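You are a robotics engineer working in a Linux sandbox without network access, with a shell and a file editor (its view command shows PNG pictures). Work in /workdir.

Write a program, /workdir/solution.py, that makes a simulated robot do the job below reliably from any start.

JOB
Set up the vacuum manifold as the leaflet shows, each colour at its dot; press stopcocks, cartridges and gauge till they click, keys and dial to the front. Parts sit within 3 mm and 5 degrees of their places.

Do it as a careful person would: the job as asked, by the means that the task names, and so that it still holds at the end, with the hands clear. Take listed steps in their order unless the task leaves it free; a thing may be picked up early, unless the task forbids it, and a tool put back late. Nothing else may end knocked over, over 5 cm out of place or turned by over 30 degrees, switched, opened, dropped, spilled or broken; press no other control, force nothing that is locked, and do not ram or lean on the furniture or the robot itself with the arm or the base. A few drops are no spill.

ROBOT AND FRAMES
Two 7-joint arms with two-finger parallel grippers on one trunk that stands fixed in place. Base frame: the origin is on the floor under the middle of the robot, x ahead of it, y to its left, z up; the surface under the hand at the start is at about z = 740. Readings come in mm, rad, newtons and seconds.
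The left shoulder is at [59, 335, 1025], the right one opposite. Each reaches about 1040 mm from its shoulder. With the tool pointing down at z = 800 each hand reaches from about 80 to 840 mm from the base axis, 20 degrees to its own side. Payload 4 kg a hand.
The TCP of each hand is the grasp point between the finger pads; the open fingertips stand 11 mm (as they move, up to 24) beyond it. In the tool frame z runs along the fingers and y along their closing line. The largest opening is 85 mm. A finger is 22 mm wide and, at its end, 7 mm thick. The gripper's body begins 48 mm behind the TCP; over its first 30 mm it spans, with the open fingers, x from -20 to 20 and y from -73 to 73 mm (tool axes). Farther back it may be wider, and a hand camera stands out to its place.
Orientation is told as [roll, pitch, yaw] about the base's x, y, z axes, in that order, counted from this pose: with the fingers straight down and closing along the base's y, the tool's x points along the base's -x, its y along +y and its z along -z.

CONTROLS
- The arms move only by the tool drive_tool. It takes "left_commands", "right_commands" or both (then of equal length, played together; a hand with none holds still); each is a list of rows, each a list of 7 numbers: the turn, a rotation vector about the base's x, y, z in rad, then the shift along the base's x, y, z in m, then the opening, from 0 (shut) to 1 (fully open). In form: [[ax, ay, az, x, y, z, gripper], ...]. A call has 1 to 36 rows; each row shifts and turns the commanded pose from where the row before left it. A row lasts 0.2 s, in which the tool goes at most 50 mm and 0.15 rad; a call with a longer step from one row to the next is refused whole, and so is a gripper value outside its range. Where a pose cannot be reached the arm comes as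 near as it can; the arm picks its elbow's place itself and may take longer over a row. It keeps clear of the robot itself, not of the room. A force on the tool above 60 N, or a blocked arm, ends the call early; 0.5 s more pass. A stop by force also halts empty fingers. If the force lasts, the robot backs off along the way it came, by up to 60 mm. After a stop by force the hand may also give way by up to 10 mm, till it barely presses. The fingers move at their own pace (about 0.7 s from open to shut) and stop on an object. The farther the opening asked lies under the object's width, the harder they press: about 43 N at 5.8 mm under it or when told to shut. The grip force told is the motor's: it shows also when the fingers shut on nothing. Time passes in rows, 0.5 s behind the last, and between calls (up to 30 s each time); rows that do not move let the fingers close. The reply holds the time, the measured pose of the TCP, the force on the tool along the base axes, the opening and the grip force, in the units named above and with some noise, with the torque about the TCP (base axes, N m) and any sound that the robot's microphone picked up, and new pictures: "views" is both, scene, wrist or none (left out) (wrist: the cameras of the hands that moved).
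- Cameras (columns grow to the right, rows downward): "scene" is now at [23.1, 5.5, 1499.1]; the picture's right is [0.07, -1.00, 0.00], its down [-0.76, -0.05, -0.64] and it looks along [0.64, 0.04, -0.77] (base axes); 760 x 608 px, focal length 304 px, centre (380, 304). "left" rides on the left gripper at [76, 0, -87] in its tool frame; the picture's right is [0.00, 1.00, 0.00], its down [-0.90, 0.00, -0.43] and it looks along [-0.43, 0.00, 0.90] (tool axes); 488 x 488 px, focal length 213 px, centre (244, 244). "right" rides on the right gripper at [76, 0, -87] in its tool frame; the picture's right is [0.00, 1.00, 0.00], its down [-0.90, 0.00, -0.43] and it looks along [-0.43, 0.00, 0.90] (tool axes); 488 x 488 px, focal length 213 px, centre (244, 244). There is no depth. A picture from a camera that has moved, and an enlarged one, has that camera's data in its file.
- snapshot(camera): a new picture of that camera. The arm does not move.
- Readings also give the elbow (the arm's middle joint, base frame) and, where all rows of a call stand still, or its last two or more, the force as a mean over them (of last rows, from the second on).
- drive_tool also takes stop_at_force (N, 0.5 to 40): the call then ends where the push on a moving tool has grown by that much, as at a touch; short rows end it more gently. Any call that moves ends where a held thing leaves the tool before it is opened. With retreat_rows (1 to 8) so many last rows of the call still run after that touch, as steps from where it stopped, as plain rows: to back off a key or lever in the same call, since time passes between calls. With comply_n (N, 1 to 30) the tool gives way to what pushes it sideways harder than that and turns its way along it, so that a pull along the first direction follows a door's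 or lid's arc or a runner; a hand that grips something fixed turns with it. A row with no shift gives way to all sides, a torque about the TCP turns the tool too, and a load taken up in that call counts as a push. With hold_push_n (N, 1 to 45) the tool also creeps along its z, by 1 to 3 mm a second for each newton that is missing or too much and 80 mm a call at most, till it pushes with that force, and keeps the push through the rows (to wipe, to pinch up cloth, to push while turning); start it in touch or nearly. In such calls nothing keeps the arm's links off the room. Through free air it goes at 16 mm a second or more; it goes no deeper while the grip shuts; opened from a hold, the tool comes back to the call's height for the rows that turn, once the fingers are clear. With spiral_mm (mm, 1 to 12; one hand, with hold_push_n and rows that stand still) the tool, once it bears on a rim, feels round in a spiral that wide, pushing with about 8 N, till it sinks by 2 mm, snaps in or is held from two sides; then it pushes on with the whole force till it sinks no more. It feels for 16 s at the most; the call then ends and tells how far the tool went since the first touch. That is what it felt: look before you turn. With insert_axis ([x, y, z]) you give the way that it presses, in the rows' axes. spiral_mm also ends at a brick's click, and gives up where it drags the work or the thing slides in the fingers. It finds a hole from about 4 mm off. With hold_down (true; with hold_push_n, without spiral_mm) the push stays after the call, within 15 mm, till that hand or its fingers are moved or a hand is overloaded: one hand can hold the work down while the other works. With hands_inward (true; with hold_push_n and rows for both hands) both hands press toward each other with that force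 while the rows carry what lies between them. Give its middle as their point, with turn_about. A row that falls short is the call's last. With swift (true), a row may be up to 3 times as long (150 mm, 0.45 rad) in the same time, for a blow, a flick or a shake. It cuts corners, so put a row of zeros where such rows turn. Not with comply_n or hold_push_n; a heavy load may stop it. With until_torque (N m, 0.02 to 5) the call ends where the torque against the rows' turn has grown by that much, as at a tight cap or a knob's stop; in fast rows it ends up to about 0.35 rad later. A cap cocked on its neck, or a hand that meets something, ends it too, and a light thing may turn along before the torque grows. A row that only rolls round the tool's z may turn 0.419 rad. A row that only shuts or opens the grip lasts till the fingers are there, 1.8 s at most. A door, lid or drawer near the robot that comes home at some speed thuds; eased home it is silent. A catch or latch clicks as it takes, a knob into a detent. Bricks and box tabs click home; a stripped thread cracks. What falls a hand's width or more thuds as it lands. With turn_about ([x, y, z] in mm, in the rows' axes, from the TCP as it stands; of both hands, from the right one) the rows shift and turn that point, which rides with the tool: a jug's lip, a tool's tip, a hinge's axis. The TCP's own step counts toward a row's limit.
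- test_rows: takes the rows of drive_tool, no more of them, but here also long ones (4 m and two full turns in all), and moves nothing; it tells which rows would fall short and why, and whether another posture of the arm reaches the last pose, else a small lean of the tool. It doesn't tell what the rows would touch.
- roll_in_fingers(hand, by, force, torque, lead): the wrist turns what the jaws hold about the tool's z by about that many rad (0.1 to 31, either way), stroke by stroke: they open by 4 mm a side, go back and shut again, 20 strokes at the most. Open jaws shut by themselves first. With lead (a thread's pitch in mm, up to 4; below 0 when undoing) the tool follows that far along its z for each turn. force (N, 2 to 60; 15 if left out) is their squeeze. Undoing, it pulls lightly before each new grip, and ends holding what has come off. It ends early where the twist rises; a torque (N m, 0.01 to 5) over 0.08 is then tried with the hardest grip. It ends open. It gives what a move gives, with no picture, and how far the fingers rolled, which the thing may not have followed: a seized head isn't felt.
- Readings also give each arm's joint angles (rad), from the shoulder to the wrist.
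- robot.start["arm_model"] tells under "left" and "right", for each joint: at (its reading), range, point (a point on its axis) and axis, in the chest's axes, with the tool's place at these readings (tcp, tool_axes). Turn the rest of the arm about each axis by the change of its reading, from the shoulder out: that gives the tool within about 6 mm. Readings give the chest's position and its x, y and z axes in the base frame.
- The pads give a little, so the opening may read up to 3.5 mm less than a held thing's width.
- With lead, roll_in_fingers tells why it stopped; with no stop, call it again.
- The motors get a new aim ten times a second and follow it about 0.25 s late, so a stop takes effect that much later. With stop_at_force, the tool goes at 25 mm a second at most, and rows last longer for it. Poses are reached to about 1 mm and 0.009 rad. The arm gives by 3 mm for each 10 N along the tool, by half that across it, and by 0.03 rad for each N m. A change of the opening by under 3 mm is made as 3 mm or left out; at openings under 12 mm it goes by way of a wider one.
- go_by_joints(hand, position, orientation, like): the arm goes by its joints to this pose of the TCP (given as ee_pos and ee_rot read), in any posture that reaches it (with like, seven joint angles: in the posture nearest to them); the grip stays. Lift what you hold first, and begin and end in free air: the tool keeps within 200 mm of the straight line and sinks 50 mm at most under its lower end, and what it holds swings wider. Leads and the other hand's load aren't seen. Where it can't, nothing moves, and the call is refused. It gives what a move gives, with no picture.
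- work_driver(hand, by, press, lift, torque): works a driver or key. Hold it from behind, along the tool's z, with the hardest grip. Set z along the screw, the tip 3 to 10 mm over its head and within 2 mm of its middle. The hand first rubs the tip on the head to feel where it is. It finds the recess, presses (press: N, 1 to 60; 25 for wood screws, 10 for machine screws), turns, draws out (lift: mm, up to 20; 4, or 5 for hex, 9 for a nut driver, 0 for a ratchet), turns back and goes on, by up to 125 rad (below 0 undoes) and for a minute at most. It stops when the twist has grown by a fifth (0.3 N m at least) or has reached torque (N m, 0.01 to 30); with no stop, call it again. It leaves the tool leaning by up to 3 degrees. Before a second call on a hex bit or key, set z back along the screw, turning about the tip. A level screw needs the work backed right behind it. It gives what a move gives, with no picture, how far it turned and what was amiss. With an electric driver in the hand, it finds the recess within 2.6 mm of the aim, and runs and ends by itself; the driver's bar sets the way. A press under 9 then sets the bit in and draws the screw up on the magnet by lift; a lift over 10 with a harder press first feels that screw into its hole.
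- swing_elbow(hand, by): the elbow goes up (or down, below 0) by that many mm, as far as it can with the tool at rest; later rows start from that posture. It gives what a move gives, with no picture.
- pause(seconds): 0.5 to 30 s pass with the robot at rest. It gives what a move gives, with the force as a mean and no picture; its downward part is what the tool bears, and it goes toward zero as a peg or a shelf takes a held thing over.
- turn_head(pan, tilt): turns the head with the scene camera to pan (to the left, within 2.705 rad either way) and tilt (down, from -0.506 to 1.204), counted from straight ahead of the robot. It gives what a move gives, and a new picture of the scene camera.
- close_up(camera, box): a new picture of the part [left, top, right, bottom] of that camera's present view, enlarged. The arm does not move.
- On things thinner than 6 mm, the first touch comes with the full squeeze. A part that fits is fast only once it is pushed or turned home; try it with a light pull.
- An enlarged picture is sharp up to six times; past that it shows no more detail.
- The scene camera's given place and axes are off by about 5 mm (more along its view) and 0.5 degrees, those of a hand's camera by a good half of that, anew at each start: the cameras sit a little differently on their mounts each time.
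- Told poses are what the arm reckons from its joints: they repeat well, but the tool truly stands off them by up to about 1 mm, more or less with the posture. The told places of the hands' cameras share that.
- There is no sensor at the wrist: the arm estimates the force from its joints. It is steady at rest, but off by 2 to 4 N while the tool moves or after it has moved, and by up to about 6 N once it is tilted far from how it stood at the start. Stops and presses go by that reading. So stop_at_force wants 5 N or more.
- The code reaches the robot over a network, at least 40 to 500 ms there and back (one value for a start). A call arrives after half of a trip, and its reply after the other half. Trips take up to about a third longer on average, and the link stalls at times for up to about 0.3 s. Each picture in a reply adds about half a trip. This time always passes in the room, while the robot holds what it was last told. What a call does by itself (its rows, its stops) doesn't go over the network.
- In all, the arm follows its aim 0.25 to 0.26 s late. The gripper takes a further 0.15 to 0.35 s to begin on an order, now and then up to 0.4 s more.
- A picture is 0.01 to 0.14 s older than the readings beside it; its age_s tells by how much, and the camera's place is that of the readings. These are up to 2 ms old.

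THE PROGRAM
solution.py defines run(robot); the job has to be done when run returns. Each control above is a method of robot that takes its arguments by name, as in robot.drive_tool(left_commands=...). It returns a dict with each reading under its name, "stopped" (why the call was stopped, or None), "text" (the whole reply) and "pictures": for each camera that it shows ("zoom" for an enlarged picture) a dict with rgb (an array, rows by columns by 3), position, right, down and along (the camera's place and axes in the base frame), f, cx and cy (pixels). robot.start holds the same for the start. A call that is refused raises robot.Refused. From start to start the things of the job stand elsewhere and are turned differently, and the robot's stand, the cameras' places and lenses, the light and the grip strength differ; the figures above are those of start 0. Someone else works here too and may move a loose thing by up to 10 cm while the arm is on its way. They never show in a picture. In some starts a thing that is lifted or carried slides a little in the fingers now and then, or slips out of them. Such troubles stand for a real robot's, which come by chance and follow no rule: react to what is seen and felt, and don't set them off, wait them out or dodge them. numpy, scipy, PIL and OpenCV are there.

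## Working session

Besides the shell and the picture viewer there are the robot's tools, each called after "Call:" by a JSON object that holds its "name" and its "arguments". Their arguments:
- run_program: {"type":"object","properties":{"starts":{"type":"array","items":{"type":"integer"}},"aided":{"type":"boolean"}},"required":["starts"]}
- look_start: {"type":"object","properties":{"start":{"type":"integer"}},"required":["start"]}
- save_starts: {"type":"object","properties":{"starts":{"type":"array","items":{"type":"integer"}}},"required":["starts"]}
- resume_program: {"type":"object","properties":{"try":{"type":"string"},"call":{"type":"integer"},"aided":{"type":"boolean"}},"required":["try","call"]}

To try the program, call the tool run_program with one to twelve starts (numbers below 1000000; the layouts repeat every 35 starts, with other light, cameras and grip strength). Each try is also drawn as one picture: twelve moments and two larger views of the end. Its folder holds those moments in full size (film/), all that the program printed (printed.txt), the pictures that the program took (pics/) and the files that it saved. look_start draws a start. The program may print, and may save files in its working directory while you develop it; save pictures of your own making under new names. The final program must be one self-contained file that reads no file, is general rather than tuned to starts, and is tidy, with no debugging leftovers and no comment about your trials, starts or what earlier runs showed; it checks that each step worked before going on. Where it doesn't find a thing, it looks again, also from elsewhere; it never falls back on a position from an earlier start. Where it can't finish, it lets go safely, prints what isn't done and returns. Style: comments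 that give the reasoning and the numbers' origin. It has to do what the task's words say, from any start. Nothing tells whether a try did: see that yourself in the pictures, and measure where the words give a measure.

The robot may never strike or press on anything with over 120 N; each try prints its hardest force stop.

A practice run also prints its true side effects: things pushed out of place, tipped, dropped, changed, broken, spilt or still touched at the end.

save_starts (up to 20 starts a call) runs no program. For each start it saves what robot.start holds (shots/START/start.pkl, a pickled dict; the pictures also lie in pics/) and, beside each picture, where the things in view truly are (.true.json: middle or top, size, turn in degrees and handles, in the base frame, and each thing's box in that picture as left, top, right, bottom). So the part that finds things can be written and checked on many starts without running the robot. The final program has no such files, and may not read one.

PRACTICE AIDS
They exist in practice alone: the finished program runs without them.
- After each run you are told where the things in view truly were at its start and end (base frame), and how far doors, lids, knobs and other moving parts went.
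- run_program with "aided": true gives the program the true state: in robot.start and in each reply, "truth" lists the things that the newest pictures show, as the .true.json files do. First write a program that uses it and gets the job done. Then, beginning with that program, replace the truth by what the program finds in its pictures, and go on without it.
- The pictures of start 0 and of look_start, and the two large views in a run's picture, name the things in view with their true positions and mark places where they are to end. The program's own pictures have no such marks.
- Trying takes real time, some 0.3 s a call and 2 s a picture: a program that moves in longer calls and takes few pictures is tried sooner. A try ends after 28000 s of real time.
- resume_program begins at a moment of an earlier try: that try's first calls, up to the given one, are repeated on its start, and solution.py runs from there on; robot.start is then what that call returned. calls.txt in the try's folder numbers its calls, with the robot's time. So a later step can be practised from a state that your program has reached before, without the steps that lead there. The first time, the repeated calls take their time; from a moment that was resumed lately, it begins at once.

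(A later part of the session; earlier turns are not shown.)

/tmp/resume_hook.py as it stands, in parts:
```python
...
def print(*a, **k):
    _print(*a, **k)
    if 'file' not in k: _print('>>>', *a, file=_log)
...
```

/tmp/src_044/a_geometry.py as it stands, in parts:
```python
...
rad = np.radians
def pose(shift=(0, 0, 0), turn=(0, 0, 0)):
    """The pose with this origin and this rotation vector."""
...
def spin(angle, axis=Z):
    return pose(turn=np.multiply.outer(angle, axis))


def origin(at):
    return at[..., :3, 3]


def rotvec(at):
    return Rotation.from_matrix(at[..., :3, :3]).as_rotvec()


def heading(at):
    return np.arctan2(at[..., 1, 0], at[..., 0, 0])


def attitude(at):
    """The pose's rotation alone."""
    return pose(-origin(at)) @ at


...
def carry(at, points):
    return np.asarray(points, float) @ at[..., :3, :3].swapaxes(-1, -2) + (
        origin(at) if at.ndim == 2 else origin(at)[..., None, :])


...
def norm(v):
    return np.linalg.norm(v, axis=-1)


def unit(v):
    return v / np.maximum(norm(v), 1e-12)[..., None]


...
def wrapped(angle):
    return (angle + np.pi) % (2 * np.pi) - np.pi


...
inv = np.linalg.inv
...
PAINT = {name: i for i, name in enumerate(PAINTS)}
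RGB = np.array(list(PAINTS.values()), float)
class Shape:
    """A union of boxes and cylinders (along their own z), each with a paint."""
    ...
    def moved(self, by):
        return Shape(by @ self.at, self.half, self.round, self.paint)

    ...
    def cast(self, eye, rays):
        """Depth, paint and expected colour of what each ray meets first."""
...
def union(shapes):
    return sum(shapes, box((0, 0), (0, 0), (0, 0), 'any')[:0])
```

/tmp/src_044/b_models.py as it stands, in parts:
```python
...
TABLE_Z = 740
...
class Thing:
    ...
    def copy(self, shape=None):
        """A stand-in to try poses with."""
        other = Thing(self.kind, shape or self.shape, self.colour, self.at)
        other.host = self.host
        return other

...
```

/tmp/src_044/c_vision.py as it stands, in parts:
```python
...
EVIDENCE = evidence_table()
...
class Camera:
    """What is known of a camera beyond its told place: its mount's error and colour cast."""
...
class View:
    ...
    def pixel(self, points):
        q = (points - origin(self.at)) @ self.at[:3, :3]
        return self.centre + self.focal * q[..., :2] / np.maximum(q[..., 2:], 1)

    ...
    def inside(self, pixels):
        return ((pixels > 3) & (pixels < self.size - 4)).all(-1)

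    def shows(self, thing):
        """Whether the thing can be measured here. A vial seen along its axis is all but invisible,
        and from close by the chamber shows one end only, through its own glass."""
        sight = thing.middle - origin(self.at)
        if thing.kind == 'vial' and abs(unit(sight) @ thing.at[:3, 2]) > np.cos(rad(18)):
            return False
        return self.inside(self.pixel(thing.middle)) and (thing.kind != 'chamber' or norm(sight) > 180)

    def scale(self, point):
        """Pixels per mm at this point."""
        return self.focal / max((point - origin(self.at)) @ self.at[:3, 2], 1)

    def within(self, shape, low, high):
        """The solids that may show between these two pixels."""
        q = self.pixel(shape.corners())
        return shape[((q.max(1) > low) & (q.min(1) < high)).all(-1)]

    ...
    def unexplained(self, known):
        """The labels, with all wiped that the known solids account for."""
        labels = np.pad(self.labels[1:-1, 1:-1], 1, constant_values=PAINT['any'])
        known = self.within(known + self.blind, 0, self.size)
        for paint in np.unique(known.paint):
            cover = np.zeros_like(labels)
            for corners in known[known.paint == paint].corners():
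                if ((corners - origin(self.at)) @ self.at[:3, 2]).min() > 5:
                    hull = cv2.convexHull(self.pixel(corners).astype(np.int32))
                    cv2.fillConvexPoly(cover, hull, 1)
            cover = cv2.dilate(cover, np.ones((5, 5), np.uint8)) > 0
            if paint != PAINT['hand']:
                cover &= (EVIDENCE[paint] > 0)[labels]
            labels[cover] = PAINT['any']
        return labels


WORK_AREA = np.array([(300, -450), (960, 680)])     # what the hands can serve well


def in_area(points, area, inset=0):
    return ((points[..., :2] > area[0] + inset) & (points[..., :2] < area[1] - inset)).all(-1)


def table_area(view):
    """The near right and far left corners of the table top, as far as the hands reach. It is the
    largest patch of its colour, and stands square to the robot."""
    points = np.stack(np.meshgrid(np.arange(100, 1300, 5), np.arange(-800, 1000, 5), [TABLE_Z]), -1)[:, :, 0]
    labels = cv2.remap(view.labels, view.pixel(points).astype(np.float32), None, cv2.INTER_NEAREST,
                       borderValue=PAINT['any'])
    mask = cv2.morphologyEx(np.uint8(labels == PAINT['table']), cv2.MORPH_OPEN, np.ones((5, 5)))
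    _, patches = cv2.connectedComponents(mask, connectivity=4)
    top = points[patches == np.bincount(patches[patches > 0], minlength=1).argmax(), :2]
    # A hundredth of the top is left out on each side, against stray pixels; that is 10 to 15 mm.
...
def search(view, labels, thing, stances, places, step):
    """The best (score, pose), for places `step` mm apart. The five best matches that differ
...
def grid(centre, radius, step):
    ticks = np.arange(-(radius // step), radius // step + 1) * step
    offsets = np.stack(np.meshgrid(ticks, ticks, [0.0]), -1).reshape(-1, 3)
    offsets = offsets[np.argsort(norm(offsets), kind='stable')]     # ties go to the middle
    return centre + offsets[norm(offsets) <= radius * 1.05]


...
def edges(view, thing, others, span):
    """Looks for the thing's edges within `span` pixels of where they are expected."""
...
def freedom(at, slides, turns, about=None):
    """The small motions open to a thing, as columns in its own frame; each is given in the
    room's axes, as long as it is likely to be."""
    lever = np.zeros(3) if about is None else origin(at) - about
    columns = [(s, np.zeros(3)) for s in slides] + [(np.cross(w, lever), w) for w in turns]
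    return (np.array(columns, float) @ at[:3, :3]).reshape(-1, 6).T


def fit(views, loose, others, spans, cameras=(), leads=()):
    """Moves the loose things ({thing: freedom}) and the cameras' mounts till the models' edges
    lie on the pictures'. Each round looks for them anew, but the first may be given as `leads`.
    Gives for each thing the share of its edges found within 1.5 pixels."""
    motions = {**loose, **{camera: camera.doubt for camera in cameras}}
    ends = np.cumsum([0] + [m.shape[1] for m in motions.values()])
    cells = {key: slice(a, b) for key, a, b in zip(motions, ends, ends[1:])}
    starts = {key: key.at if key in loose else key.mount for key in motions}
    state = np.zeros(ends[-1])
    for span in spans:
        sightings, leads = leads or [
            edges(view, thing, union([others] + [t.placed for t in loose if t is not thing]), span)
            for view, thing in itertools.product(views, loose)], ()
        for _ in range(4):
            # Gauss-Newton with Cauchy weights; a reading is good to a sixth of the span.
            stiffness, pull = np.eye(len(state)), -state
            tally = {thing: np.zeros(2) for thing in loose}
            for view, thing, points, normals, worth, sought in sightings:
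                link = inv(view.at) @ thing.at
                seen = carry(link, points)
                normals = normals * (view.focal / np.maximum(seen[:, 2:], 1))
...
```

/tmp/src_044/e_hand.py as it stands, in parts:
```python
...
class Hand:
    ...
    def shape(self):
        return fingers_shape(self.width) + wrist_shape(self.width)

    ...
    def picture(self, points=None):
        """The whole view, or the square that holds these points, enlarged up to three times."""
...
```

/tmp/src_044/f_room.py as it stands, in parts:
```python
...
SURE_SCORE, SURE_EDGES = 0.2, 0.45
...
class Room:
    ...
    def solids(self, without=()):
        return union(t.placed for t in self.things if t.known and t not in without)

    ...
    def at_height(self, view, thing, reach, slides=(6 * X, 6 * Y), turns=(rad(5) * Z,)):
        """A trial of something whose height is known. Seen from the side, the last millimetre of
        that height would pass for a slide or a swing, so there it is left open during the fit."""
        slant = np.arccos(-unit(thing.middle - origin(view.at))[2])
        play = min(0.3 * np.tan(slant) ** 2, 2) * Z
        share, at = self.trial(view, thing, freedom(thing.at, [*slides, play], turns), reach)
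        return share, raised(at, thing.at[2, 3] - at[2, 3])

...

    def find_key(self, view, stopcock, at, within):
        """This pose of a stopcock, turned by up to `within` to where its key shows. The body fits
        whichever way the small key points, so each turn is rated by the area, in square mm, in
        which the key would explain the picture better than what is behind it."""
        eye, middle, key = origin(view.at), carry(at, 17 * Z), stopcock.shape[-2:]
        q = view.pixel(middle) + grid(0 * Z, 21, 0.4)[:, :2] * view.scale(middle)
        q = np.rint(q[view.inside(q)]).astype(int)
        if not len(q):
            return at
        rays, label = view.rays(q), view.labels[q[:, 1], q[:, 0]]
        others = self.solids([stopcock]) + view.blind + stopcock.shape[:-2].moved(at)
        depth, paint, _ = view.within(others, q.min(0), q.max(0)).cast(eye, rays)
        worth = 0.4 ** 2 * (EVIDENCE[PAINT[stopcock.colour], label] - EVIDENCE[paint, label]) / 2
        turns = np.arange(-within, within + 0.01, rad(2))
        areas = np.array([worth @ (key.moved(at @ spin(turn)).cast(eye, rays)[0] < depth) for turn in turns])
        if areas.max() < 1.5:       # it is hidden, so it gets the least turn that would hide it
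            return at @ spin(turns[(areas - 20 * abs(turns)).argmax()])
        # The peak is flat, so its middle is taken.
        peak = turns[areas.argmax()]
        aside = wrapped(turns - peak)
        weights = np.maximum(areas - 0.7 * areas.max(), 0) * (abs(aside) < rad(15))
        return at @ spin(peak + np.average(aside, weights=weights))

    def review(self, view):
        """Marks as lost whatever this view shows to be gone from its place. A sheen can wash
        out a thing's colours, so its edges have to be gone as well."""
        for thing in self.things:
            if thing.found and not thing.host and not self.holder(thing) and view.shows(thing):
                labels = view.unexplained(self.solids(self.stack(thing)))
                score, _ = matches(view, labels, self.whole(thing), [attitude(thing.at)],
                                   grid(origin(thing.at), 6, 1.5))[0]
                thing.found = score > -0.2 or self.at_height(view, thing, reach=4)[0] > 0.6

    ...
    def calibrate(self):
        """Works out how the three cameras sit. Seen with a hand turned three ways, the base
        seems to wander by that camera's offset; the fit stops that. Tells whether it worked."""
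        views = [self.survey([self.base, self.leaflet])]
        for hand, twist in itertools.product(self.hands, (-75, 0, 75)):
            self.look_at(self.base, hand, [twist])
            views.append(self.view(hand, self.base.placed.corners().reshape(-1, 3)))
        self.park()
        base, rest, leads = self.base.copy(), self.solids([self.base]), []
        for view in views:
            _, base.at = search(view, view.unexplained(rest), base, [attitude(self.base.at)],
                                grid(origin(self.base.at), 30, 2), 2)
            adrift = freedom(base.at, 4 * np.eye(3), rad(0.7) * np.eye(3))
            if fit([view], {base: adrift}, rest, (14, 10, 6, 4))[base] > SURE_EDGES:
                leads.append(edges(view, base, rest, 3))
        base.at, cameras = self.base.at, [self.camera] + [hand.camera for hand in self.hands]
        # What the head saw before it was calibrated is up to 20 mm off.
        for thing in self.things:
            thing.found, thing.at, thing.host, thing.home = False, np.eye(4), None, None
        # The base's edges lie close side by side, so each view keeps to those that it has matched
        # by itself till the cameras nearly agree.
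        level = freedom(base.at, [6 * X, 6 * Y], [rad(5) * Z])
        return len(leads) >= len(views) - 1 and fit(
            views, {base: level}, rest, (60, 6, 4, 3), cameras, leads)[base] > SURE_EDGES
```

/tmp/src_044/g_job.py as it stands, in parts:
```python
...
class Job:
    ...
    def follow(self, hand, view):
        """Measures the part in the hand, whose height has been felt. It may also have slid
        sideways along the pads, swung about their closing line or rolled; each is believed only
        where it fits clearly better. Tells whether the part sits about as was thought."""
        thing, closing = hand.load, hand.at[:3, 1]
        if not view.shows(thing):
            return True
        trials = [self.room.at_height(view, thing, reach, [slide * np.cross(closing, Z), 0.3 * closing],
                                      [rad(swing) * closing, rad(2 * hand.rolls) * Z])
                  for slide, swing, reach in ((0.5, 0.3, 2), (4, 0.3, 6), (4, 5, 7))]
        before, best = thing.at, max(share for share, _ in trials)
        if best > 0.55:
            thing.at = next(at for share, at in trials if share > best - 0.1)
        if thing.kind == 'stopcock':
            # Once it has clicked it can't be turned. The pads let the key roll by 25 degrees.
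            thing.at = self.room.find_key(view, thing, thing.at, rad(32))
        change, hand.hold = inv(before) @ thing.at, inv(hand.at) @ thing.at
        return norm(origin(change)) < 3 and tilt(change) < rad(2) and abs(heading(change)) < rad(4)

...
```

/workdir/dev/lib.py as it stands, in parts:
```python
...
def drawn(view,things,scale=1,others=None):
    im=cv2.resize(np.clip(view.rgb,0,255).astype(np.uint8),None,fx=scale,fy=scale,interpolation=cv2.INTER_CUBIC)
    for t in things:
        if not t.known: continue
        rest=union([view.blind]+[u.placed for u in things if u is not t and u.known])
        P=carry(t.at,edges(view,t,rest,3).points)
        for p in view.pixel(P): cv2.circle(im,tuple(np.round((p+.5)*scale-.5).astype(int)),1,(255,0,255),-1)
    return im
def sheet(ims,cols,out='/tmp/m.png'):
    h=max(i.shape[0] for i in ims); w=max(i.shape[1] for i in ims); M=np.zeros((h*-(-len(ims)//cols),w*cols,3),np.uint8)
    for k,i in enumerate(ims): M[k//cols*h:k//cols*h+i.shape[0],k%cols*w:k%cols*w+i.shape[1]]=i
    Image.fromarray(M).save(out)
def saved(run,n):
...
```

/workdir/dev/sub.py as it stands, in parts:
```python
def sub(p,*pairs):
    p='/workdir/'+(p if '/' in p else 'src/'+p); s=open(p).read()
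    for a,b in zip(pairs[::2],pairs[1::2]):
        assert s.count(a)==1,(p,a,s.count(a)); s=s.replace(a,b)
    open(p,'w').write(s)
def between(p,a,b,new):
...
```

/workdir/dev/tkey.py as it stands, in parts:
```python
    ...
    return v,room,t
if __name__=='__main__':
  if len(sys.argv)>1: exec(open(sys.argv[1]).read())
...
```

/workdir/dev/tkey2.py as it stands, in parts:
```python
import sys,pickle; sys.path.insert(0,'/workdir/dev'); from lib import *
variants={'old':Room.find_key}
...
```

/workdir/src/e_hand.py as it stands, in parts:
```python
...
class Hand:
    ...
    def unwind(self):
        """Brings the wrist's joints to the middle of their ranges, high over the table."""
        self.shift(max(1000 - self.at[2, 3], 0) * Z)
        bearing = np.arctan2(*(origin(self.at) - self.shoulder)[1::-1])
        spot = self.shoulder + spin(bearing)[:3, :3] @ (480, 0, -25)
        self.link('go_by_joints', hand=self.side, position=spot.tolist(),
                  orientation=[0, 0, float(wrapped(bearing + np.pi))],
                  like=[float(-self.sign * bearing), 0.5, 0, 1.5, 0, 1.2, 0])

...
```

```bash
cd /workdir && for f in runs/04[1-4]_start*/log.txt; do echo -n "$(echo $f | cut -d/ -f2) $(grep -B1 -m1 "   mount" $f | head -1 | cut -c12-17) | "; done; echo; cat > dev/tcal.py <<'EOF'
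import sys,re; sys.path.insert(0,'/workdir/dev'); from lib import *
def load(run):
    L=open(f'/workdir/runs/{run}/log.txt').read().split('   mount')[0]
    ns=[int(x) for x in re.findall(r"^(\d+) close_up \{'camera': '(?:left|right)'",L,re.M)][-6:]
    n0=[int(x) for x in re.findall(r"^(\d+) close_up \{'camera': 'scene'",L,re.M)][-1]
    cams=[Camera(6,.5),Camera(3,.35),Camera(3,.35)]; views=[]
    for k,n in enumerate([n0]+ns):
        v,room=saved(run+'/',n) if 0 else saved2(run,n); c=cams[(k+2)//3]; c.gain=v.camera.gain; v.camera=c; views.append(v)
    return views,room,cams
def saved2(run,n):
    g=glob.glob; glob.glob=lambda p:g(p.replace(run+'*',run)); r=saved(run,n); glob.glob=g; return r
def leads_of(views,room):
    base, rest, leads = room.base.copy(), room.solids([room.base]), []
    for view in views:
        _, base.at = search(view, view.unexplained(rest), base, [attitude(room.base.at)], grid(origin(room.base.at), 30, 2), 2)
        adrift = freedom(base.at, 4 * np.eye(3), rad(0.7) * np.eye(3))
        if fit([view], {base: adrift}, rest, (14, 10, 6, 4))[base] > SURE_EDGES: leads.append(edges(view, base, rest, 3))
    base.at=room.base.at
    return base,rest,leads
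def shares(views,base,rest):
    out=[]
    for v in views:
        b=base.copy(); out.append(fit([v],{b:freedom(b.at,[1e-6*X],[])},rest,(3,))[b])
    return np.round(out,2)
if __name__=='__main__':
  for run in sys.argv[1:]:
    views,room,cams=load(run); base,rest,leads=leads_of(views,room)
    print(run,[round(np.degrees(heading(v.at))) for v in views])
    for spans in ((60,6,4,3),(60,),(30,),(12,)):
        base.at=room.base.at
        for c in cams: c.mount=np.eye(4)
        q=fit(views,{base:freedom(base.at,[6*X,6*Y],[rad(5)*Z])},rest,spans,cams,leads)[base]
        print(spans,round(q,2),origin(base.at),np.degrees(heading(base.at)).round(1),shares(views,base,rest),*[np.r_[origin(c.mount),np.degrees(rotvec(c.mount))].round(1) for c in cams[1:]])
EOF
python3 dev/tcal.py 044_start43 044_start45
```

```text
041_start10  q0.91 | 041_start2  q0.83 | 041_start3  q0.91 | 041_start4  q0.89 | 041_start5  q0.90 | 041_start6  q0.92 | 042_start0  q0.85 | 042_start1  q0.85 | 042_start11  q0.89 | 042_start12  q0.88 | 042_start5  q0.89 | 042_start6  q0.92 | 043_start12  q0.88 | 043_start13  q0.92 | 043_start14  q0.86 | 043_start15  q0.87 | 043_start16  q0.82 | 043_start18  q0.76 | 043_start19  q0.88 | 044_start17  q0.89 | 044_start36  q0.88 | 044_start37  q0.91 | 044_start38  q0.78 | 044_start4  q0.87 | 044_start43  q0.80 | 044_start45  q0.85 | 044_start49  q0.90 | 044_start7  q0.90 | 044_start9  q0.84 | 
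044_start43 [-82, 175, -111, -36, -111, -37, 38]
(60, 6, 4, 3) 0.8 [464.01 192.6  740.  ] 168.5 [0.97 0.84 0.89 0.88 0.31 0.81 0.91] [ 2.1 -4.4 -5.4 -0.1 -0.3  0.6] [ 4.5  2.3  2.5  0.4 -0.5  1.4]
(60,) 0.61 [462.68 192.8  740.  ] 169.4 [0.93 0.34 0.78 0.53 0.49 0.73 0.67] [ 0.9 -3.  -2.9  0.1  0.1 -0. ] [ 2.   0.2  1.8  0.  -0.   0.4]
(30,) 0.7 [463.   192.69 740.  ] 169.2 [0.97 0.51 0.84 0.58 0.55 0.78 0.82] [ 1.  -3.3 -3.7  0.1  0.1  0. ] [ 2.7  0.7  2.2  0.1 -0.2  0.7]
(12,) 0.75 [463.33 192.55 740.  ] 168.9 [0.97 0.66 0.89 0.77 0.58 0.69 0.91] [ 1.7 -3.9 -4.3 -0.  -0.1  0.3] [ 3.8  2.1  2.5  0.4 -0.5  1.1]
044_start45 [-82, 174, -110, -36, -122, -49, 26]
(60, 6, 4, 3) 0.85 [584.54 145.26 740.  ] -91.8 [0.91 0.92 0.89 0.55 0.84 0.91 0.86] [-2.2 -0.7  5.9 -0.2  0.1  0.1] [-2.2  2.   6.4  0.2  0.3  0.1]
(60,) 0.79 [584.6 145.4 740. ] -91.8 [0.92 0.86 0.81 0.5  0.78 0.58 0.91] [-1.   0.3  4.3 -0.  -0.1  0. ] [-0.7  0.9  4.6 -0.  -0.   0. ]
(30,) 0.88 [584.54 145.31 740.  ] -91.8 [0.92 0.91 0.87 0.75 0.89 0.77 0.92] [-1.  -0.   5.3 -0.1 -0.1  0.1] [-0.9  1.   5.6  0.   0.   0. ]
(12,) 0.89 [584.52 145.28 740.  ] -91.8 [0.92 0.92 0.87 0.77 0.86 0.88 0.91] [-1.5 -0.5  5.8 -0.1  0.   0.1] [-1.4  1.4  6.1  0.1  0.1  0.1]
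```

```bash
cd /workdir && cat > /tmp/t4.py <<'EOF'
import sys; sys.path.insert(0,'/workdir/dev'); from tcal import *
import lib
src=open('/workdir/src/c_vision.py').read(); src=src[src.index('def fit('):].replace('def fit(','def fit2(').replace("sightings, leads = leads or [","sightings = leads if span!=3 else [").replace("loose)], ()","loose)]")
exec(src)
for run in sys.argv[1:]:
    views,room,cams=load(run); base,rest,leads=leads_of(views,room)
    print(run)
    for f,spans in ((fit,(60,6,4,3)),(fit2,(60,20,8)),(fit2,(60,20,8,4,3))):
        base.at=room.base.at
        for c in cams: c.mount=np.eye(4)
        q=f(views,{base:freedom(base.at,[6*X,6*Y],[rad(5)*Z])},rest,spans,cams,leads)[base]
        print(' ',round(q,2),origin(base.at)[:2],np.degrees(heading(base.at)).round(1),shares(views,base,rest),*[np.r_[origin(c.mount),np.degrees(rotvec(c.mount))].round(1) for c in cams[1:]])
    if run=='044_start43': sheet([drawn(v,[base],1) for v in views[1:]],3)
EOF
python3 /tmp/t4.py 044_start43 044_start45 043_start18 044_start38 043_start16 041_start2; sed -n 41,62p runs/044_start43/log.txt | grep -E "^(2[3-9]|3[0-3]) " | cut -c1-200
```

```text
044_start43
  0.8 [464.01 192.6 ] 168.5 [0.97 0.84 0.89 0.88 0.31 0.81 0.91] [ 2.1 -4.4 -5.4 -0.1 -0.3  0.6] [ 4.5  2.3  2.5  0.4 -0.5  1.4]
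  0.8 [463.62 192.53] 168.7 [0.97 0.84 0.89 0.83 0.47 0.74 0.9 ] [ 1.9 -4.  -4.7 -0.  -0.2  0.5] [ 4.2  2.6  2.5  0.5 -0.5  1.2]
  0.8 [463.99 192.62] 168.5 [0.97 0.84 0.89 0.88 0.3  0.88 0.92] [ 2.2 -4.4 -5.4 -0.1 -0.3  0.7] [ 4.8  1.9  2.7  0.3 -0.6  1.4]
044_start45
  0.85 [584.54 145.26] -91.8 [0.91 0.92 0.89 0.55 0.84 0.91 0.86] [-2.2 -0.7  5.9 -0.2  0.1  0.1] [-2.2  2.   6.4  0.2  0.3  0.1]
  0.88 [584.51 145.29] -91.8 [0.92 0.92 0.87 0.75 0.85 0.88 0.91] [-1.7 -0.6  5.9 -0.2  0.1  0.1] [-1.5  1.6  6.2  0.1  0.2  0. ]
  0.85 [584.57 145.28] -91.8 [0.91 0.92 0.88 0.54 0.84 0.91 0.86] [-2.3 -0.7  6.  -0.2  0.2  0.1] [-2.1  1.9  6.3  0.2  0.3  0.1]
043_start18
  0.76 [654.42 190.1 ] -89.5 [0.9  0.89 0.81 0.8  0.48 0.67 0.82] [-0.8 -1.2 -1.1 -0.2 -0.3 -0.1] [-0.5  0.8  7.8  0.1  0.1  0.3]
  0.76 [654.39 190.41] -89.4 [0.9  0.83 0.71 0.77 0.52 0.83 0.82] [-1.2 -1.6 -1.2 -0.3 -0.2 -0.2] [ 0.   0.1  7.3 -0.1  0.1  0.1]
  0.77 [654.43 189.96] -89.5 [0.9  0.91 0.85 0.82 0.41 0.57 0.88] [-0.9 -1.1 -1.1 -0.2 -0.3 -0.1] [-1.1  0.7  7.6 -0.   0.2  0.3]
044_start38
  0.78 [663.13 219.57] -93.0 [0.91 0.99 0.93 0.51 0.33 0.86 0.95] [-3.2 -0.6  1.6  0.2  0.1 -0.6] [-4.3 -2.7 -0.3  0.1  0.1 -0.4]
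  0.81 [663.19 219.34] -93.0 [0.91 0.94 0.96 0.63 0.5  0.8  0.95] [-2.7 -1.3  1.6  0.1  0.  -0.6] [-3.2 -2.   0.1  0.2  0.  -0.4]
  0.79 [663.02 219.52] -93.0 [0.91 0.98 0.93 0.57 0.29 0.89 0.95] [-3.  -0.5  1.6  0.2  0.1 -0.6] [-4.5 -2.6 -0.2  0.2  0.2 -0.4]
043_start16
  0.82 [471.28 109.72] 163.9 [0.93 0.78 0.9  0.48 0.74 0.94 0.93] [-2.7  2.6 -6.5  0.1  0.3 -0.3] [ 0.4 -3.  -4.2 -0.1  0.1 -0.2]
  0.82 [471.49 109.74] 164.0 [0.92 0.73 0.91 0.77 0.76 0.96 0.79] [-2.5  1.8 -6.6 -0.1  0.2 -0.5] [ 0.4 -2.  -4.6  0.1  0.1 -0.4]
  0.8 [471.84 109.87] 164.0 [0.93 0.8  0.92 0.81 0.47 0.96 0.71] [-3.3  1.9 -7.  -0.   0.4 -0.4] [ 0.  -3.  -4.7 -0.1  0.2 -0.4]
041_start2
  0.83 [516.08 145.65] 169.4 [0.96 0.9  0.94 0.89 0.93 0.96 0.28] [ 1.5  1.2  0.  -0.1 -0.5  0.8] [ 2.3 -0.2  2.8  0.1 -0.6  1. ]
  0.82 [515.71 146.44] 169.6 [0.96 0.87 0.86 0.55 0.93 0.89 0.7 ] [ 0.6  0.6  0.6 -0.3 -0.3  0.5] [ 0.8  0.   2.9  0.  -0.4  0.8]
  0.79 [515.88 146.05] 169.5 [0.96 0.9  0.92 0.65 0.93 0.95 0.3 ] [ 1.2  0.7  0.3 -0.3 -0.4  0.6] [ 1.7 -0.2  2.9  0.  -0.5  0.9]
23 t69 l drive 17 [-119.5  371.9   99.8] at [380.6, 560.2, 1000.1] F [0.4, 1.6, 0.0] w 85.2 0.1 q [-0.295, 0.258, 0.422, 1.73, -0.115, 1.178, 0.14]
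24 t72 r drive 11 [ 35.2 279.9 -69.7] at [455.1, -50.5, 931.0] F [0.3, -1.1, -0.8] w 85.2 0.0
25 t74 r drive 6 [-55.4 139.  -31. ] at [399.1, 88.7, 899.9] F [-0.5, -1.4, -2.0] w 85.2 0.0
26 close_up {'camera': 'right', 'box': [51, 55, 303, 307]}
27 t78 r drive 12 [71.3 36.8  0.1] at [470.6, 126.2, 899.7] F [0.1, -1.4, -1.5] w 85.2 0.1
28 t80 r drive 6 [29.5 12.8  0. ] at [500.4, 138.8, 899.4] F [-0.3, -0.3, -1.3] w 85.2 0.1
29 close_up {'camera': 'right', 'box': [59, 54, 319, 314]}
30 t84 r drive 14 [-86.5   1.2   0. ] at [412.9, 140.0, 899.7] F [1.0, -0.7, -1.1] w 85.2 0.0 q [0.613, 0.7, -0.536, 1.47, 0.475, 0.86, 0.773]
31 t85 r swing 1 [0 0 0] at [413.4, 140.4, 899.7] F [0.7, -0.4, -2.7] w 85.2 0.0
32 t87 r drive 4 [-14.1  -1.3   0. ] at [399.9, 139.4, 900.1] F [-0.2, 0.7, -2.1] w 85.2 0.1
33 close_up {'camera': 'right', 'box': [138, 82, 363, 307]}
```

View /tmp/m.png

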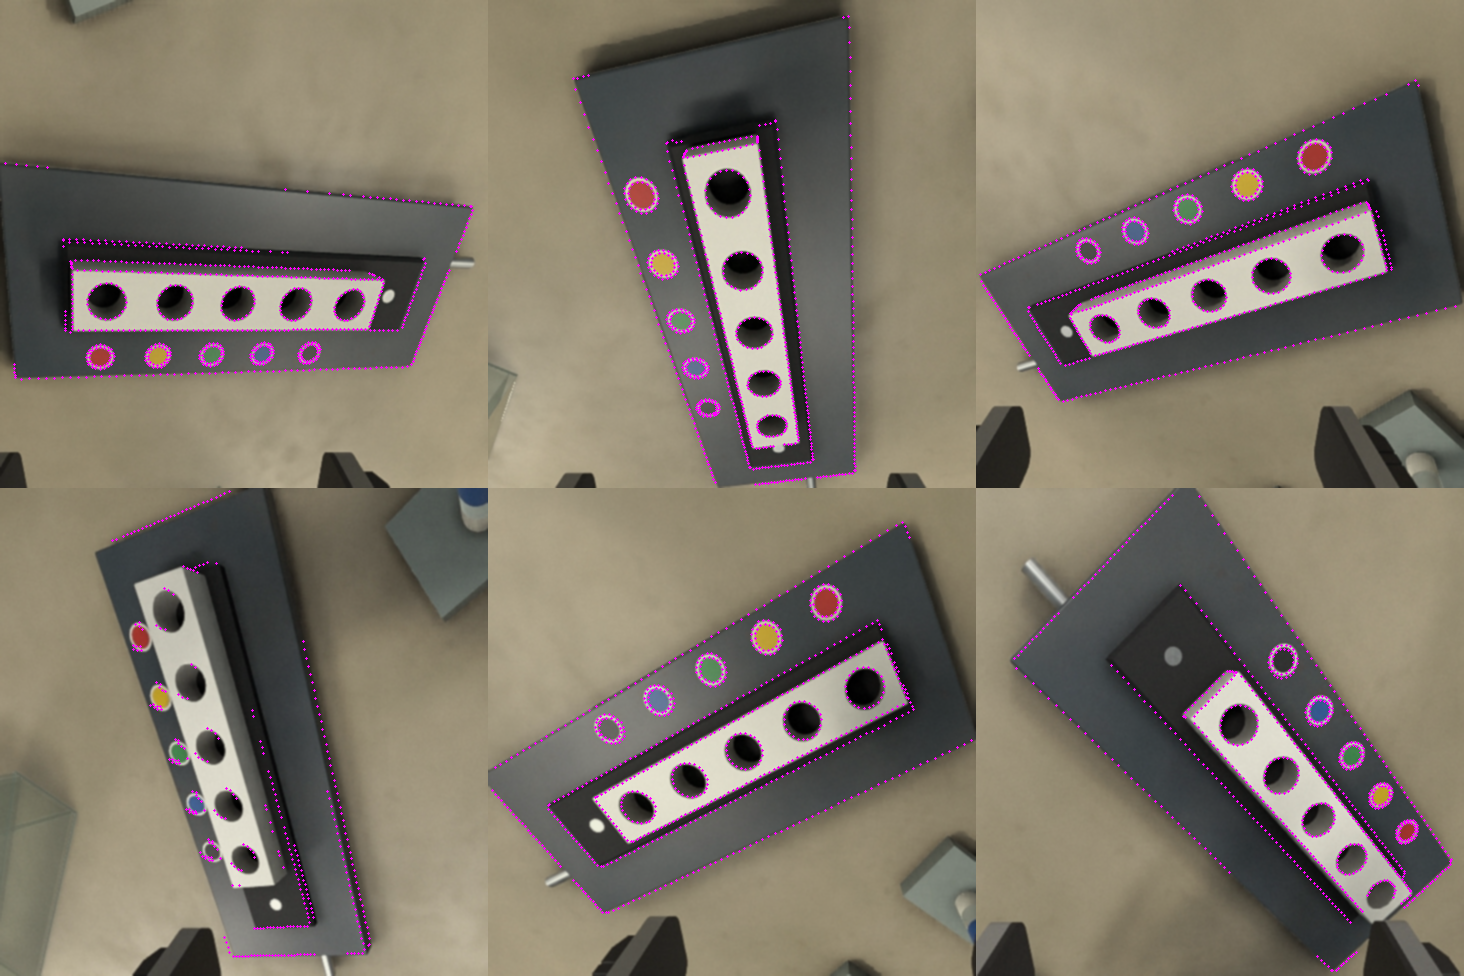

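```bash
cd /workdir && cat > dev/tcal2.py <<'EOF'
"collects, per run: calibration views' apparent base poses, and later sightings of the seated plate and of held parts"
import sys,re,pickle,os; sys.path.insert(0,'/workdir/dev'); from tcal import *
out={}
for d in sorted(glob.glob('/workdir/runs/04[1-4]_start*')):
    run=d.split('/')[-1]
    try: views,room,cams=load(run)
    except Exception as e: print('skip',run,e); continue
    base,rest=room.base.copy(),room.solids([room.base]); app=[]; leads=[]
    for view in views:
        _, base.at = search(view, view.unexplained(rest), base, [attitude(room.base.at)], grid(origin(room.base.at), 30, 2), 2)
        q=fit([view], {base: freedom(base.at, 4 * np.eye(3), rad(0.7) * np.eye(3))}, rest, (14, 10, 6, 4))[base]
        app.append((view.told,base.at,q)); leads.append(edges(view, base, rest, 3))
    joint={}
    for spans in ((60,6,4,3),(60,),(30,),(15,)):
        base.at=room.base.at
        for c in cams: c.mount=np.eye(4)
        fit(views,{base:freedom(base.at,[6*X,6*Y],[rad(5)*Z])},rest,spans,cams,leads); joint[spans]=[c.mount for c in cams]
    L=open(d+'/log.txt').read().split('\n'); S=[]; H=[]; on=False
    for i,l in enumerate(L[:-2]):
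        on=on or bool(re.match(r'== install \w+ stopcock',l))
        m=re.match(r"(\d+) (?:close_up|snapshot) \{'camera': '(left|right)'",l)
        if not m or not os.path.exists(f'{d}/ov/{int(m[1]):03d}.pkl'): continue
        f=re.match(r'   fit plate q(\S+) d .* at \[([^\]]*)\] (\S+) \| err \[([^\]]*)\] yaw (\S+)',L[i+1])
        grip=re.search(r'drive 1 \[0. 0. 0.\].* w (\S+) (\S+)',L[i-1]); g=re.match(r'   fit (\w+ (?:stopcock|cartridge))',L[i+1])
        if on and f and float(f[1])>0.6:
            p=pickle.load(open(f'{d}/ov/{int(m[1]):03d}.pkl','rb')); pic=p['picture']
            told=pose(pic['position'],Rotation.from_matrix(np.array([pic['right'],pic['down'],pic['along']]).T).as_rotvec())
            ray=unit(np.array([244-pic['cx'],244-pic['cy'],pic['f']]))
            S.append((m[2],told,p['mount'],ray,pose(np.fromstring(f[2],sep=' '),rad(float(f[3]))*Z),np.fromstring(f[4],sep=' ')))
        if grip and float(grip[2])>20 and g and 'black' not in g[1]:
            v,r=saved2(run,int(m[1])); t=r.by[g[1]]; tool=r.tools[m[2]=='right']
            sh,at=r.at_height(v,t,4)
            if sh>0.55: H.append((m[2],v.told,v.camera.mount,tool,carry(at,22*Z)))
    out[run]=dict(app=app,joint=joint,S=S,H=H); print(run,len(S),len(H),end='; ',flush=True)
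pickle.dump(out,open('/tmp/cal.pkl','wb'))
EOF
time python3 dev/tcal2.py
```

```text
041_start10 38 9; 041_start2 41 9; 041_start3 45 7; 041_start4 37 6; 041_start5 0 0; 041_start6 39 9; 042_start0 41 7; 042_start1 39 8; 042_start11 42 6; 042_start12 19 5; 042_start5 46 9; 042_start6 38 10; 043_start12 36 7; 043_start13 37 8; 043_start14 37 9; 043_start15 43 7; 043_start16 36 8; 043_start18 35 8; 043_start19 37 8; 044_start17 36 8; 044_start36 41 7; 044_start37 33 7; 044_start38 42 9; 044_start4 39 7; 044_start43 39 10; 044_start45 35 9; 044_start49 44 9; 044_start7 38 8; 044_start9 32 10; 
real	1m28.326s
user	1m25.542s
sys	0m2.840s
```

```bash
cd /workdir && cat > dev/tcal3.py <<'EOF'
import sys,pickle; sys.path.insert(0,'/workdir/dev'); from lib import *
from scipy.optimize import least_squares
D=pickle.load(open('/tmp/cal.pkl','rb'))
def six(a): return np.r_[origin(a),rotvec(a)]
def bayes(app,sp,sr,sz=None,mr=0.3):
    pri=[np.array([6]*3+[rad(.5)]*3),np.array([3]*3+[rad(mr)]*3),np.array([3]*3+[rad(mr)]*3)]
    b0=app[0][1]; b0=pose((*origin(b0)[:2],TABLE_Z),heading(b0)*Z)
    def parts(x): return [pose(*np.split(x[6*i:6*i+6]*pri[i],2)) for i in range(3)], pose((x[18],x[19],0))@b0@spin(x[20]/100)
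    def res(x):
        M,B=parts(x); r=[x[:18]]
        for k,(told,at,q) in enumerate(app):
            e=six(inv(B)@told@M[(k+2)//3]@inv(told)@at); r.append(e/np.array([sp,sp,sz or sp,rad(sr),rad(sr),rad(sr)]))
        return np.concatenate(r)
    s=least_squares(res,np.zeros(21)); return parts(s.x)[0]
def score(d,M):
    E=[];U=[]
    for side,told,M0,ray,P0,err in d['S']:
        def hit(m): V=told@m; r=V[:3,:3]@ray; return origin(V)+r*(850-V[2,3])/r[2]
        p0=hit(M0); u=carry(inv(P0),p0)
        if abs(u[0])>140 or abs(u[1])>60: continue
        E.append((hit(M[1+(side=='right')])-p0+err)[:2]); U.append((u,P0))
    E=np.array(E); h=np.median([heading(p) for _,p in U])
    # the true heading is unknown to half a degree
    E=E+np.array([((spin(heading(p))-spin(h))[:3,:3]@u)[:2] for u,p in U])
    A=np.array([[[1,0,-w[1]],[0,1,w[0]]] for w in [spin(h)[:3,:3]@u for u,_ in U]]).reshape(-1,3)
    x=np.linalg.solve(A.T@A/0.7**2*.3+np.diag([1/.4**2]*2+[1/rad(.4)**2]),A.T@E.ravel()/0.7**2*.3)
    R=(E.ravel()-A@x).reshape(-1,2)
    Hs=[]
    for side,told,M0,tool,p in d['H']:
        V0,V1=told@M0,told@M[1+(side=='right')]; r=V1[:3,:3]@V0[:3,:3].T@(p-origin(V0)); p1=origin(V1)+r*(p[2]-V1[2,3])/r[2]
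        Hs.append((side,carry(inv(tool),p1)[1]))
    return norm(R),[np.median([y for s,y in Hs if s==side]) for side in ('left','right') if sum(s==side for s,_ in Hs)>1]
if __name__=='__main__':
  V={str(k):(lambda d,k=k:d['joint'][k]) for k in ((60,6,4,3),(60,),(30,),(15,))}
  for a in ((.5,.15),(.7,.25),(1,.3),(1,.15),(.5,.4),(.7,.25,.35),(.7,.25,1.5),(.7,.25,.7,.15)): V[str(a)]=lambda d,a=a:bayes(d['app'],*a)
  for k,f in V.items():
    R,H=zip(*[score(d,f(d)) for d in D.values() if d['S']]); per=[np.sqrt((r**2).mean()) for r in R]; R=np.concatenate(R); H=np.concatenate(H)
    print(f'{k:26} plate rms {np.sqrt((R**2).mean()):.2f} p95 {np.percentile(R,95):.2f} max {R.max():.1f} worst runs',np.sort(per)[-3:],f' hand mean {H.mean():.2f} std {H.std():.2f} max {abs(H).max():.2f}')
EOF
time python3 dev/tcal3.py
```

```text
(60, 6, 4, 3)              plate rms 0.92 p95 1.66 max 4.5 worst runs [1.15 1.56 1.8 ]  hand mean -0.05 std 0.57 max 1.55
(60,)                      plate rms 0.95 p95 1.79 max 4.7 worst runs [1.24 1.26 1.46]  hand mean -0.14 std 0.43 max 1.13
(30,)                      plate rms 0.86 p95 1.54 max 4.0 worst runs [1.1  1.14 1.4 ]  hand mean -0.10 std 0.40 max 1.07
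(15,)                      plate rms 0.83 p95 1.54 max 3.5 worst runs [1.05 1.06 1.44]  hand mean -0.06 std 0.40 max 1.00
(0.5, 0.15)                plate rms 0.89 p95 1.64 max 3.4 worst runs [1.2  1.33 1.52]  hand mean -0.01 std 0.41 max 0.87
(0.7, 0.25)                plate rms 0.89 p95 1.61 max 3.4 worst runs [1.2  1.36 1.56]  hand mean -0.03 std 0.39 max 0.88
(1, 0.3)                   plate rms 0.90 p95 1.63 max 3.5 worst runs [1.21 1.38 1.6 ]  hand mean -0.06 std 0.38 max 0.92
(1, 0.15)                  plate rms 0.90 p95 1.67 max 3.4 worst runs [1.23 1.34 1.58]  hand mean -0.04 std 0.39 max 0.93
(0.5, 0.4)                 plate rms 0.88 p95 1.58 max 3.5 worst runs [1.17 1.4  1.49]  hand mean -0.03 std 0.41 max 0.92
(0.7, 0.25, 0.35)          plate rms 0.89 p95 1.62 max 3.3 worst runs [1.16 1.34 1.61]  hand mean -0.03 std 0.38 max 0.86
(0.7, 0.25, 1.5)           plate rms 0.94 p95 1.68 max 3.8 worst runs [1.34 1.52 1.53]  hand mean -0.04 std 0.38 max 0.90
(0.7, 0.25, 0.7, 0.15)     plate rms 0.91 p95 1.64 max 3.5 worst runs [1.18 1.38 1.62]  hand mean -0.07 std 0.39 max 0.89
real	0m16.664s
user	0m16.819s
sys	0m0.040s
```

```bash
cd /workdir && python3 - <<'EOF'
exec(open('/workdir/dev/sub.py').read())
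sub('c_vision.py', """    lie on the pictures'. Each round looks for them anew, but the first may be given as `leads`.
""", """    lie on the pictures'. Each round looks for them anew, unless they are given as `leads`.
""", """        sightings, leads = leads or [
            edges(view, thing, union([others] + [t.placed for t in loose if t is not thing]), span)
            for view, thing in itertools.product(views, loose)], ()
""", """        sightings = leads or [
            edges(view, thing, union([others] + [t.placed for t in loose if t is not thing]), span)
            for view, thing in itertools.product(views, loose)]
""")
sub('f_room.py', """        # The base's edges lie close side by side, so each view keeps to those that it has matched
        # by itself till the cameras nearly agree.
        level = freedom(base.at, [6 * X, 6 * Y], [rad(5) * Z])
        return len(leads) >= len(views) - 1 and fit(
            views, {base: level}, rest, (60, 6, 4, 3), cameras, leads)[base] > SURE_EDGES
""", """        # The base's edges lie close side by side, so each view keeps to those that it has matched
        # by itself. The arm is up to 1 mm off in each, so they need agree to 2.5 pixels only.
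        level = freedom(base.at, [6 * X, 6 * Y], [rad(5) * Z])
        return len(leads) >= len(views) - 1 and fit(
            views, {base: level}, rest, (60, 15), cameras, leads)[base] > SURE_EDGES
""")
EOF
cat > /tmp/t5.py <<'EOF'
import re,glob,numpy as np
P=r'   fit (.+?) q(\d\.\d+) d \[([^\]]*)\] \[([^\]]*)\] at \[[^\]]*\] \S+ (?:\| err \[([^\]]*)\] yaw \S+ tilt (\S+))?'
for f in sorted(glob.glob('/workdir/runs/04[0-4]_start*/log.txt')):
    L=[l for l in open(f).read().split('\n') if 'search' not in l and 'fit key' not in l]
    for i in range(1,len(L)-4):
        ms=[re.match(P,x) for x in L[i:i+3]]
        if all(ms) and len({m[1] for m in ms})==1 and ms[0][1] not in L[i-1] and not L[i+3].startswith('   fit') and any('rim' in x for x in L[i-7:i]):
            q=[float(m[2]) for m in ms]; best=max(q); k=next(j for j in range(3) if q[j]>best-.1); m=ms[k]
            d=np.fromstring(m[3],sep=' '); r=np.fromstring(m[4],sep=' ')
            if np.hypot(*d[:2])>2.5 or np.hypot(*r[:2])>3 or best<.45: print(f.split('/')[3][:3],f.split('/')[3][9:],m[1],q,'taken' if best>.55 else 'no','d',d,r.round(),'err',ms[0][5],ms[0][6],'->',m[5],m[6])
EOF
python3 /tmp/t5.py
```

```text
041 2 red vial [0.76, 0.77, 0.91] taken d [ 0.4  0.  -2.1] [-4. -0.  0.] err -1.6  0.2 -1.  0/1 -> -1.6  1.7 -2.6 4/1
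041 6 red cartridge [0.3, 0.47, 0.5] no d [ 2.3 12.   3.3] [-0.  0.  0.] err -0.4 -2.2 -0.7 0/4 ->  1.5 10.6  2.  0/4
043 18 plate [0.73, 0.73, 0.85] taken d [ 2.5  0.  -0. ] [ 0. -7.  0.] err  0.  -0.6  0.3 0/6 ->  1.  -0.5  0.2 7/6
043 19 red cartridge [0.26, 0.4, 0.39] no d [ 4.3 -5.   4.4] [-0. -0.  0.] err -0.4  2.4 -0.4 0/0 ->  3.8 -2.8  3.7 0/0
044 4 gauge [0.66, 0.65, 0.8] taken d [-0.2 -0.1  0.3] [-3.  0.  0.] err None None -> None None
044 43 gauge [0.61, 0.58, 0.73] taken d [-1.4  0.3  1.2] [1. 3. 0.] err None None -> None None
044 43 black cartridge [0.39, 0.4, 0.42] no d [-0.6  0.4  0. ] [-0. -0.  0.] err None None -> None None
044 43 blue cartridge [0.27, 0.53, 0.58] taken d [ 7.8 -7.   6.5] [-0. -0. -0.] err -3.1  1.2  0.4 0/0 ->  4.7 -6.1  5.6 0/0
044 43 blue cartridge [0.42, 0.63, 0.59] taken d [-3.4 -4.1  0.4] [-0.  0.  0.] err  0.3  1.8 -0.2 0/3 -> -3.1 -1.6 -0.9 0/3
044 45 yellow vial [0.22, 0.71, 0.86] taken d [ 0.4  1.  -0.2] [-5.  0. -0.] err  2.5 -0.7 -0.8 0/1 ->  2.5  2.4 -0.2 5/1
```

```bash
cd /workdir && python3 - <<'EOF'
exec(open('/workdir/dev/sub.py').read())
sub('g_job.py', """        before, best = thing.at, max(share for share, _ in trials)
        if best > 0.55:
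            thing.at = next(at for share, at in trials if share > best - 0.1)
""", """        before, best = thing.at, max(share for share, _ in trials)
        at = next(at for share, at in trials if share > best - 0.1)
        if best > (0.55 if norm(origin(at) - origin(before)) < 3 else 0.7):
            thing.at = at
""")
between('f_room.py', "    def find_key(", "    def review(", '''    def find_key(self, view, stopcock, at, within):
        """This pose of a stopcock, turned by up to `within` to where its key shows. The body fits
        whichever way the small key points, so each turn is rated by the area, in square mm, in
        which the key would explain the picture better than what is behind it."""
        eye, middle, key = origin(view.at), carry(at, 17 * Z), stopcock.shape[-2:]
        q = view.pixel(middle) + grid(0 * Z, 21, 0.4)[:, :2] * view.scale(middle)
        q = np.rint(q[view.inside(q)]).astype(int)
        if not len(q):
            return at
        rays, turns = view.rays(q), np.arange(-within, within + 0.01, rad(2))
        others = self.solids([stopcock]) + view.blind + stopcock.shape[:-2].moved(at)
        depth, behind, _ = view.within(others, q.min(0), q.max(0)).cast(eye, rays)
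        covers = np.array([key.moved(at @ spin(turn)).cast(eye, rays)[0] < depth for turn in turns])
        shown = covers.any(0)
        areas = 0.4 ** 2 * covers[:, shown] @ view.favour(q[shown], PAINT[stopcock.colour], behind[shown])
        if areas.max() < 1.5:       # it is hidden, so it gets the least turn that would hide it
            return at @ spin(turns[(areas - 20 * abs(turns)).argmax()])
        # The peak is flat, so its middle is taken.
        peak = turns[areas.argmax()]
        aside = wrapped(turns - peak)
        weights = np.maximum(areas - 0.8 * areas.max(), 0) * (abs(aside) < rad(15))
        return at @ spin(peak + np.average(aside, weights=weights))

''')
sub('c_vision.py', """        return labels


WORK_AREA""", '''        return labels

    def favour(self, pixels, paint, behind):
        """How much these pixels speak for (+1) or against (-1) this paint, as against the paints
        `behind` it. A sheen spoils a dark paint's label, so its contrast counts for a third."""
        label, rgb = (picture[pixels[:, 1], pixels[:, 0]] for picture in (self.labels, self.rgb))
        # The fingers may show 1.5 mm off their model.
        fingers = Shape(self.blind.at, self.blind.half + 1.5, self.blind.round, self.blind.paint)
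        near = np.isfinite(fingers.cast(origin(self.at), self.rays(pixels))[0])
        against = np.maximum(EVIDENCE[behind, label], np.where(near, EVIDENCE[PAINT['hand'], label], -1))
        contrast = np.zeros(len(pixels))
        for other in set(behind[~near]) - {PAINT['any']}:
            ground = np.median(rgb[(behind == other) & ~near], 0)
            step = RGB[paint] - ground      # a sheen leaves a good quarter of this
            contrast[behind == other] = (rgb[behind == other] - ground - step / 4) @ step / (step @ step + 1600)
        return (EVIDENCE[paint, label] - against + 2 * np.where(near, np.minimum(contrast, 0), contrast)) / 3


WORK_AREA''')
EOF
cat > /tmp/v4.py <<'EOF'
EOF
time python3 dev/tkey2.py /tmp/v4.py
```

```text
041 3 279 green behind  31 T old [-4 -3 20]
042 5 413 blue  behind  23 T old [ 0 -1 20]
044 45 412 black behind  19 T old [3 3 6]
044 45 418 black behind  23 T old [3 3 4]
old n>3.5 [1 1 4] n>6 [0 0 3] rms(<6) 0.99
real	1m33.716s
user	1m31.143s
sys	0m2.668s
```

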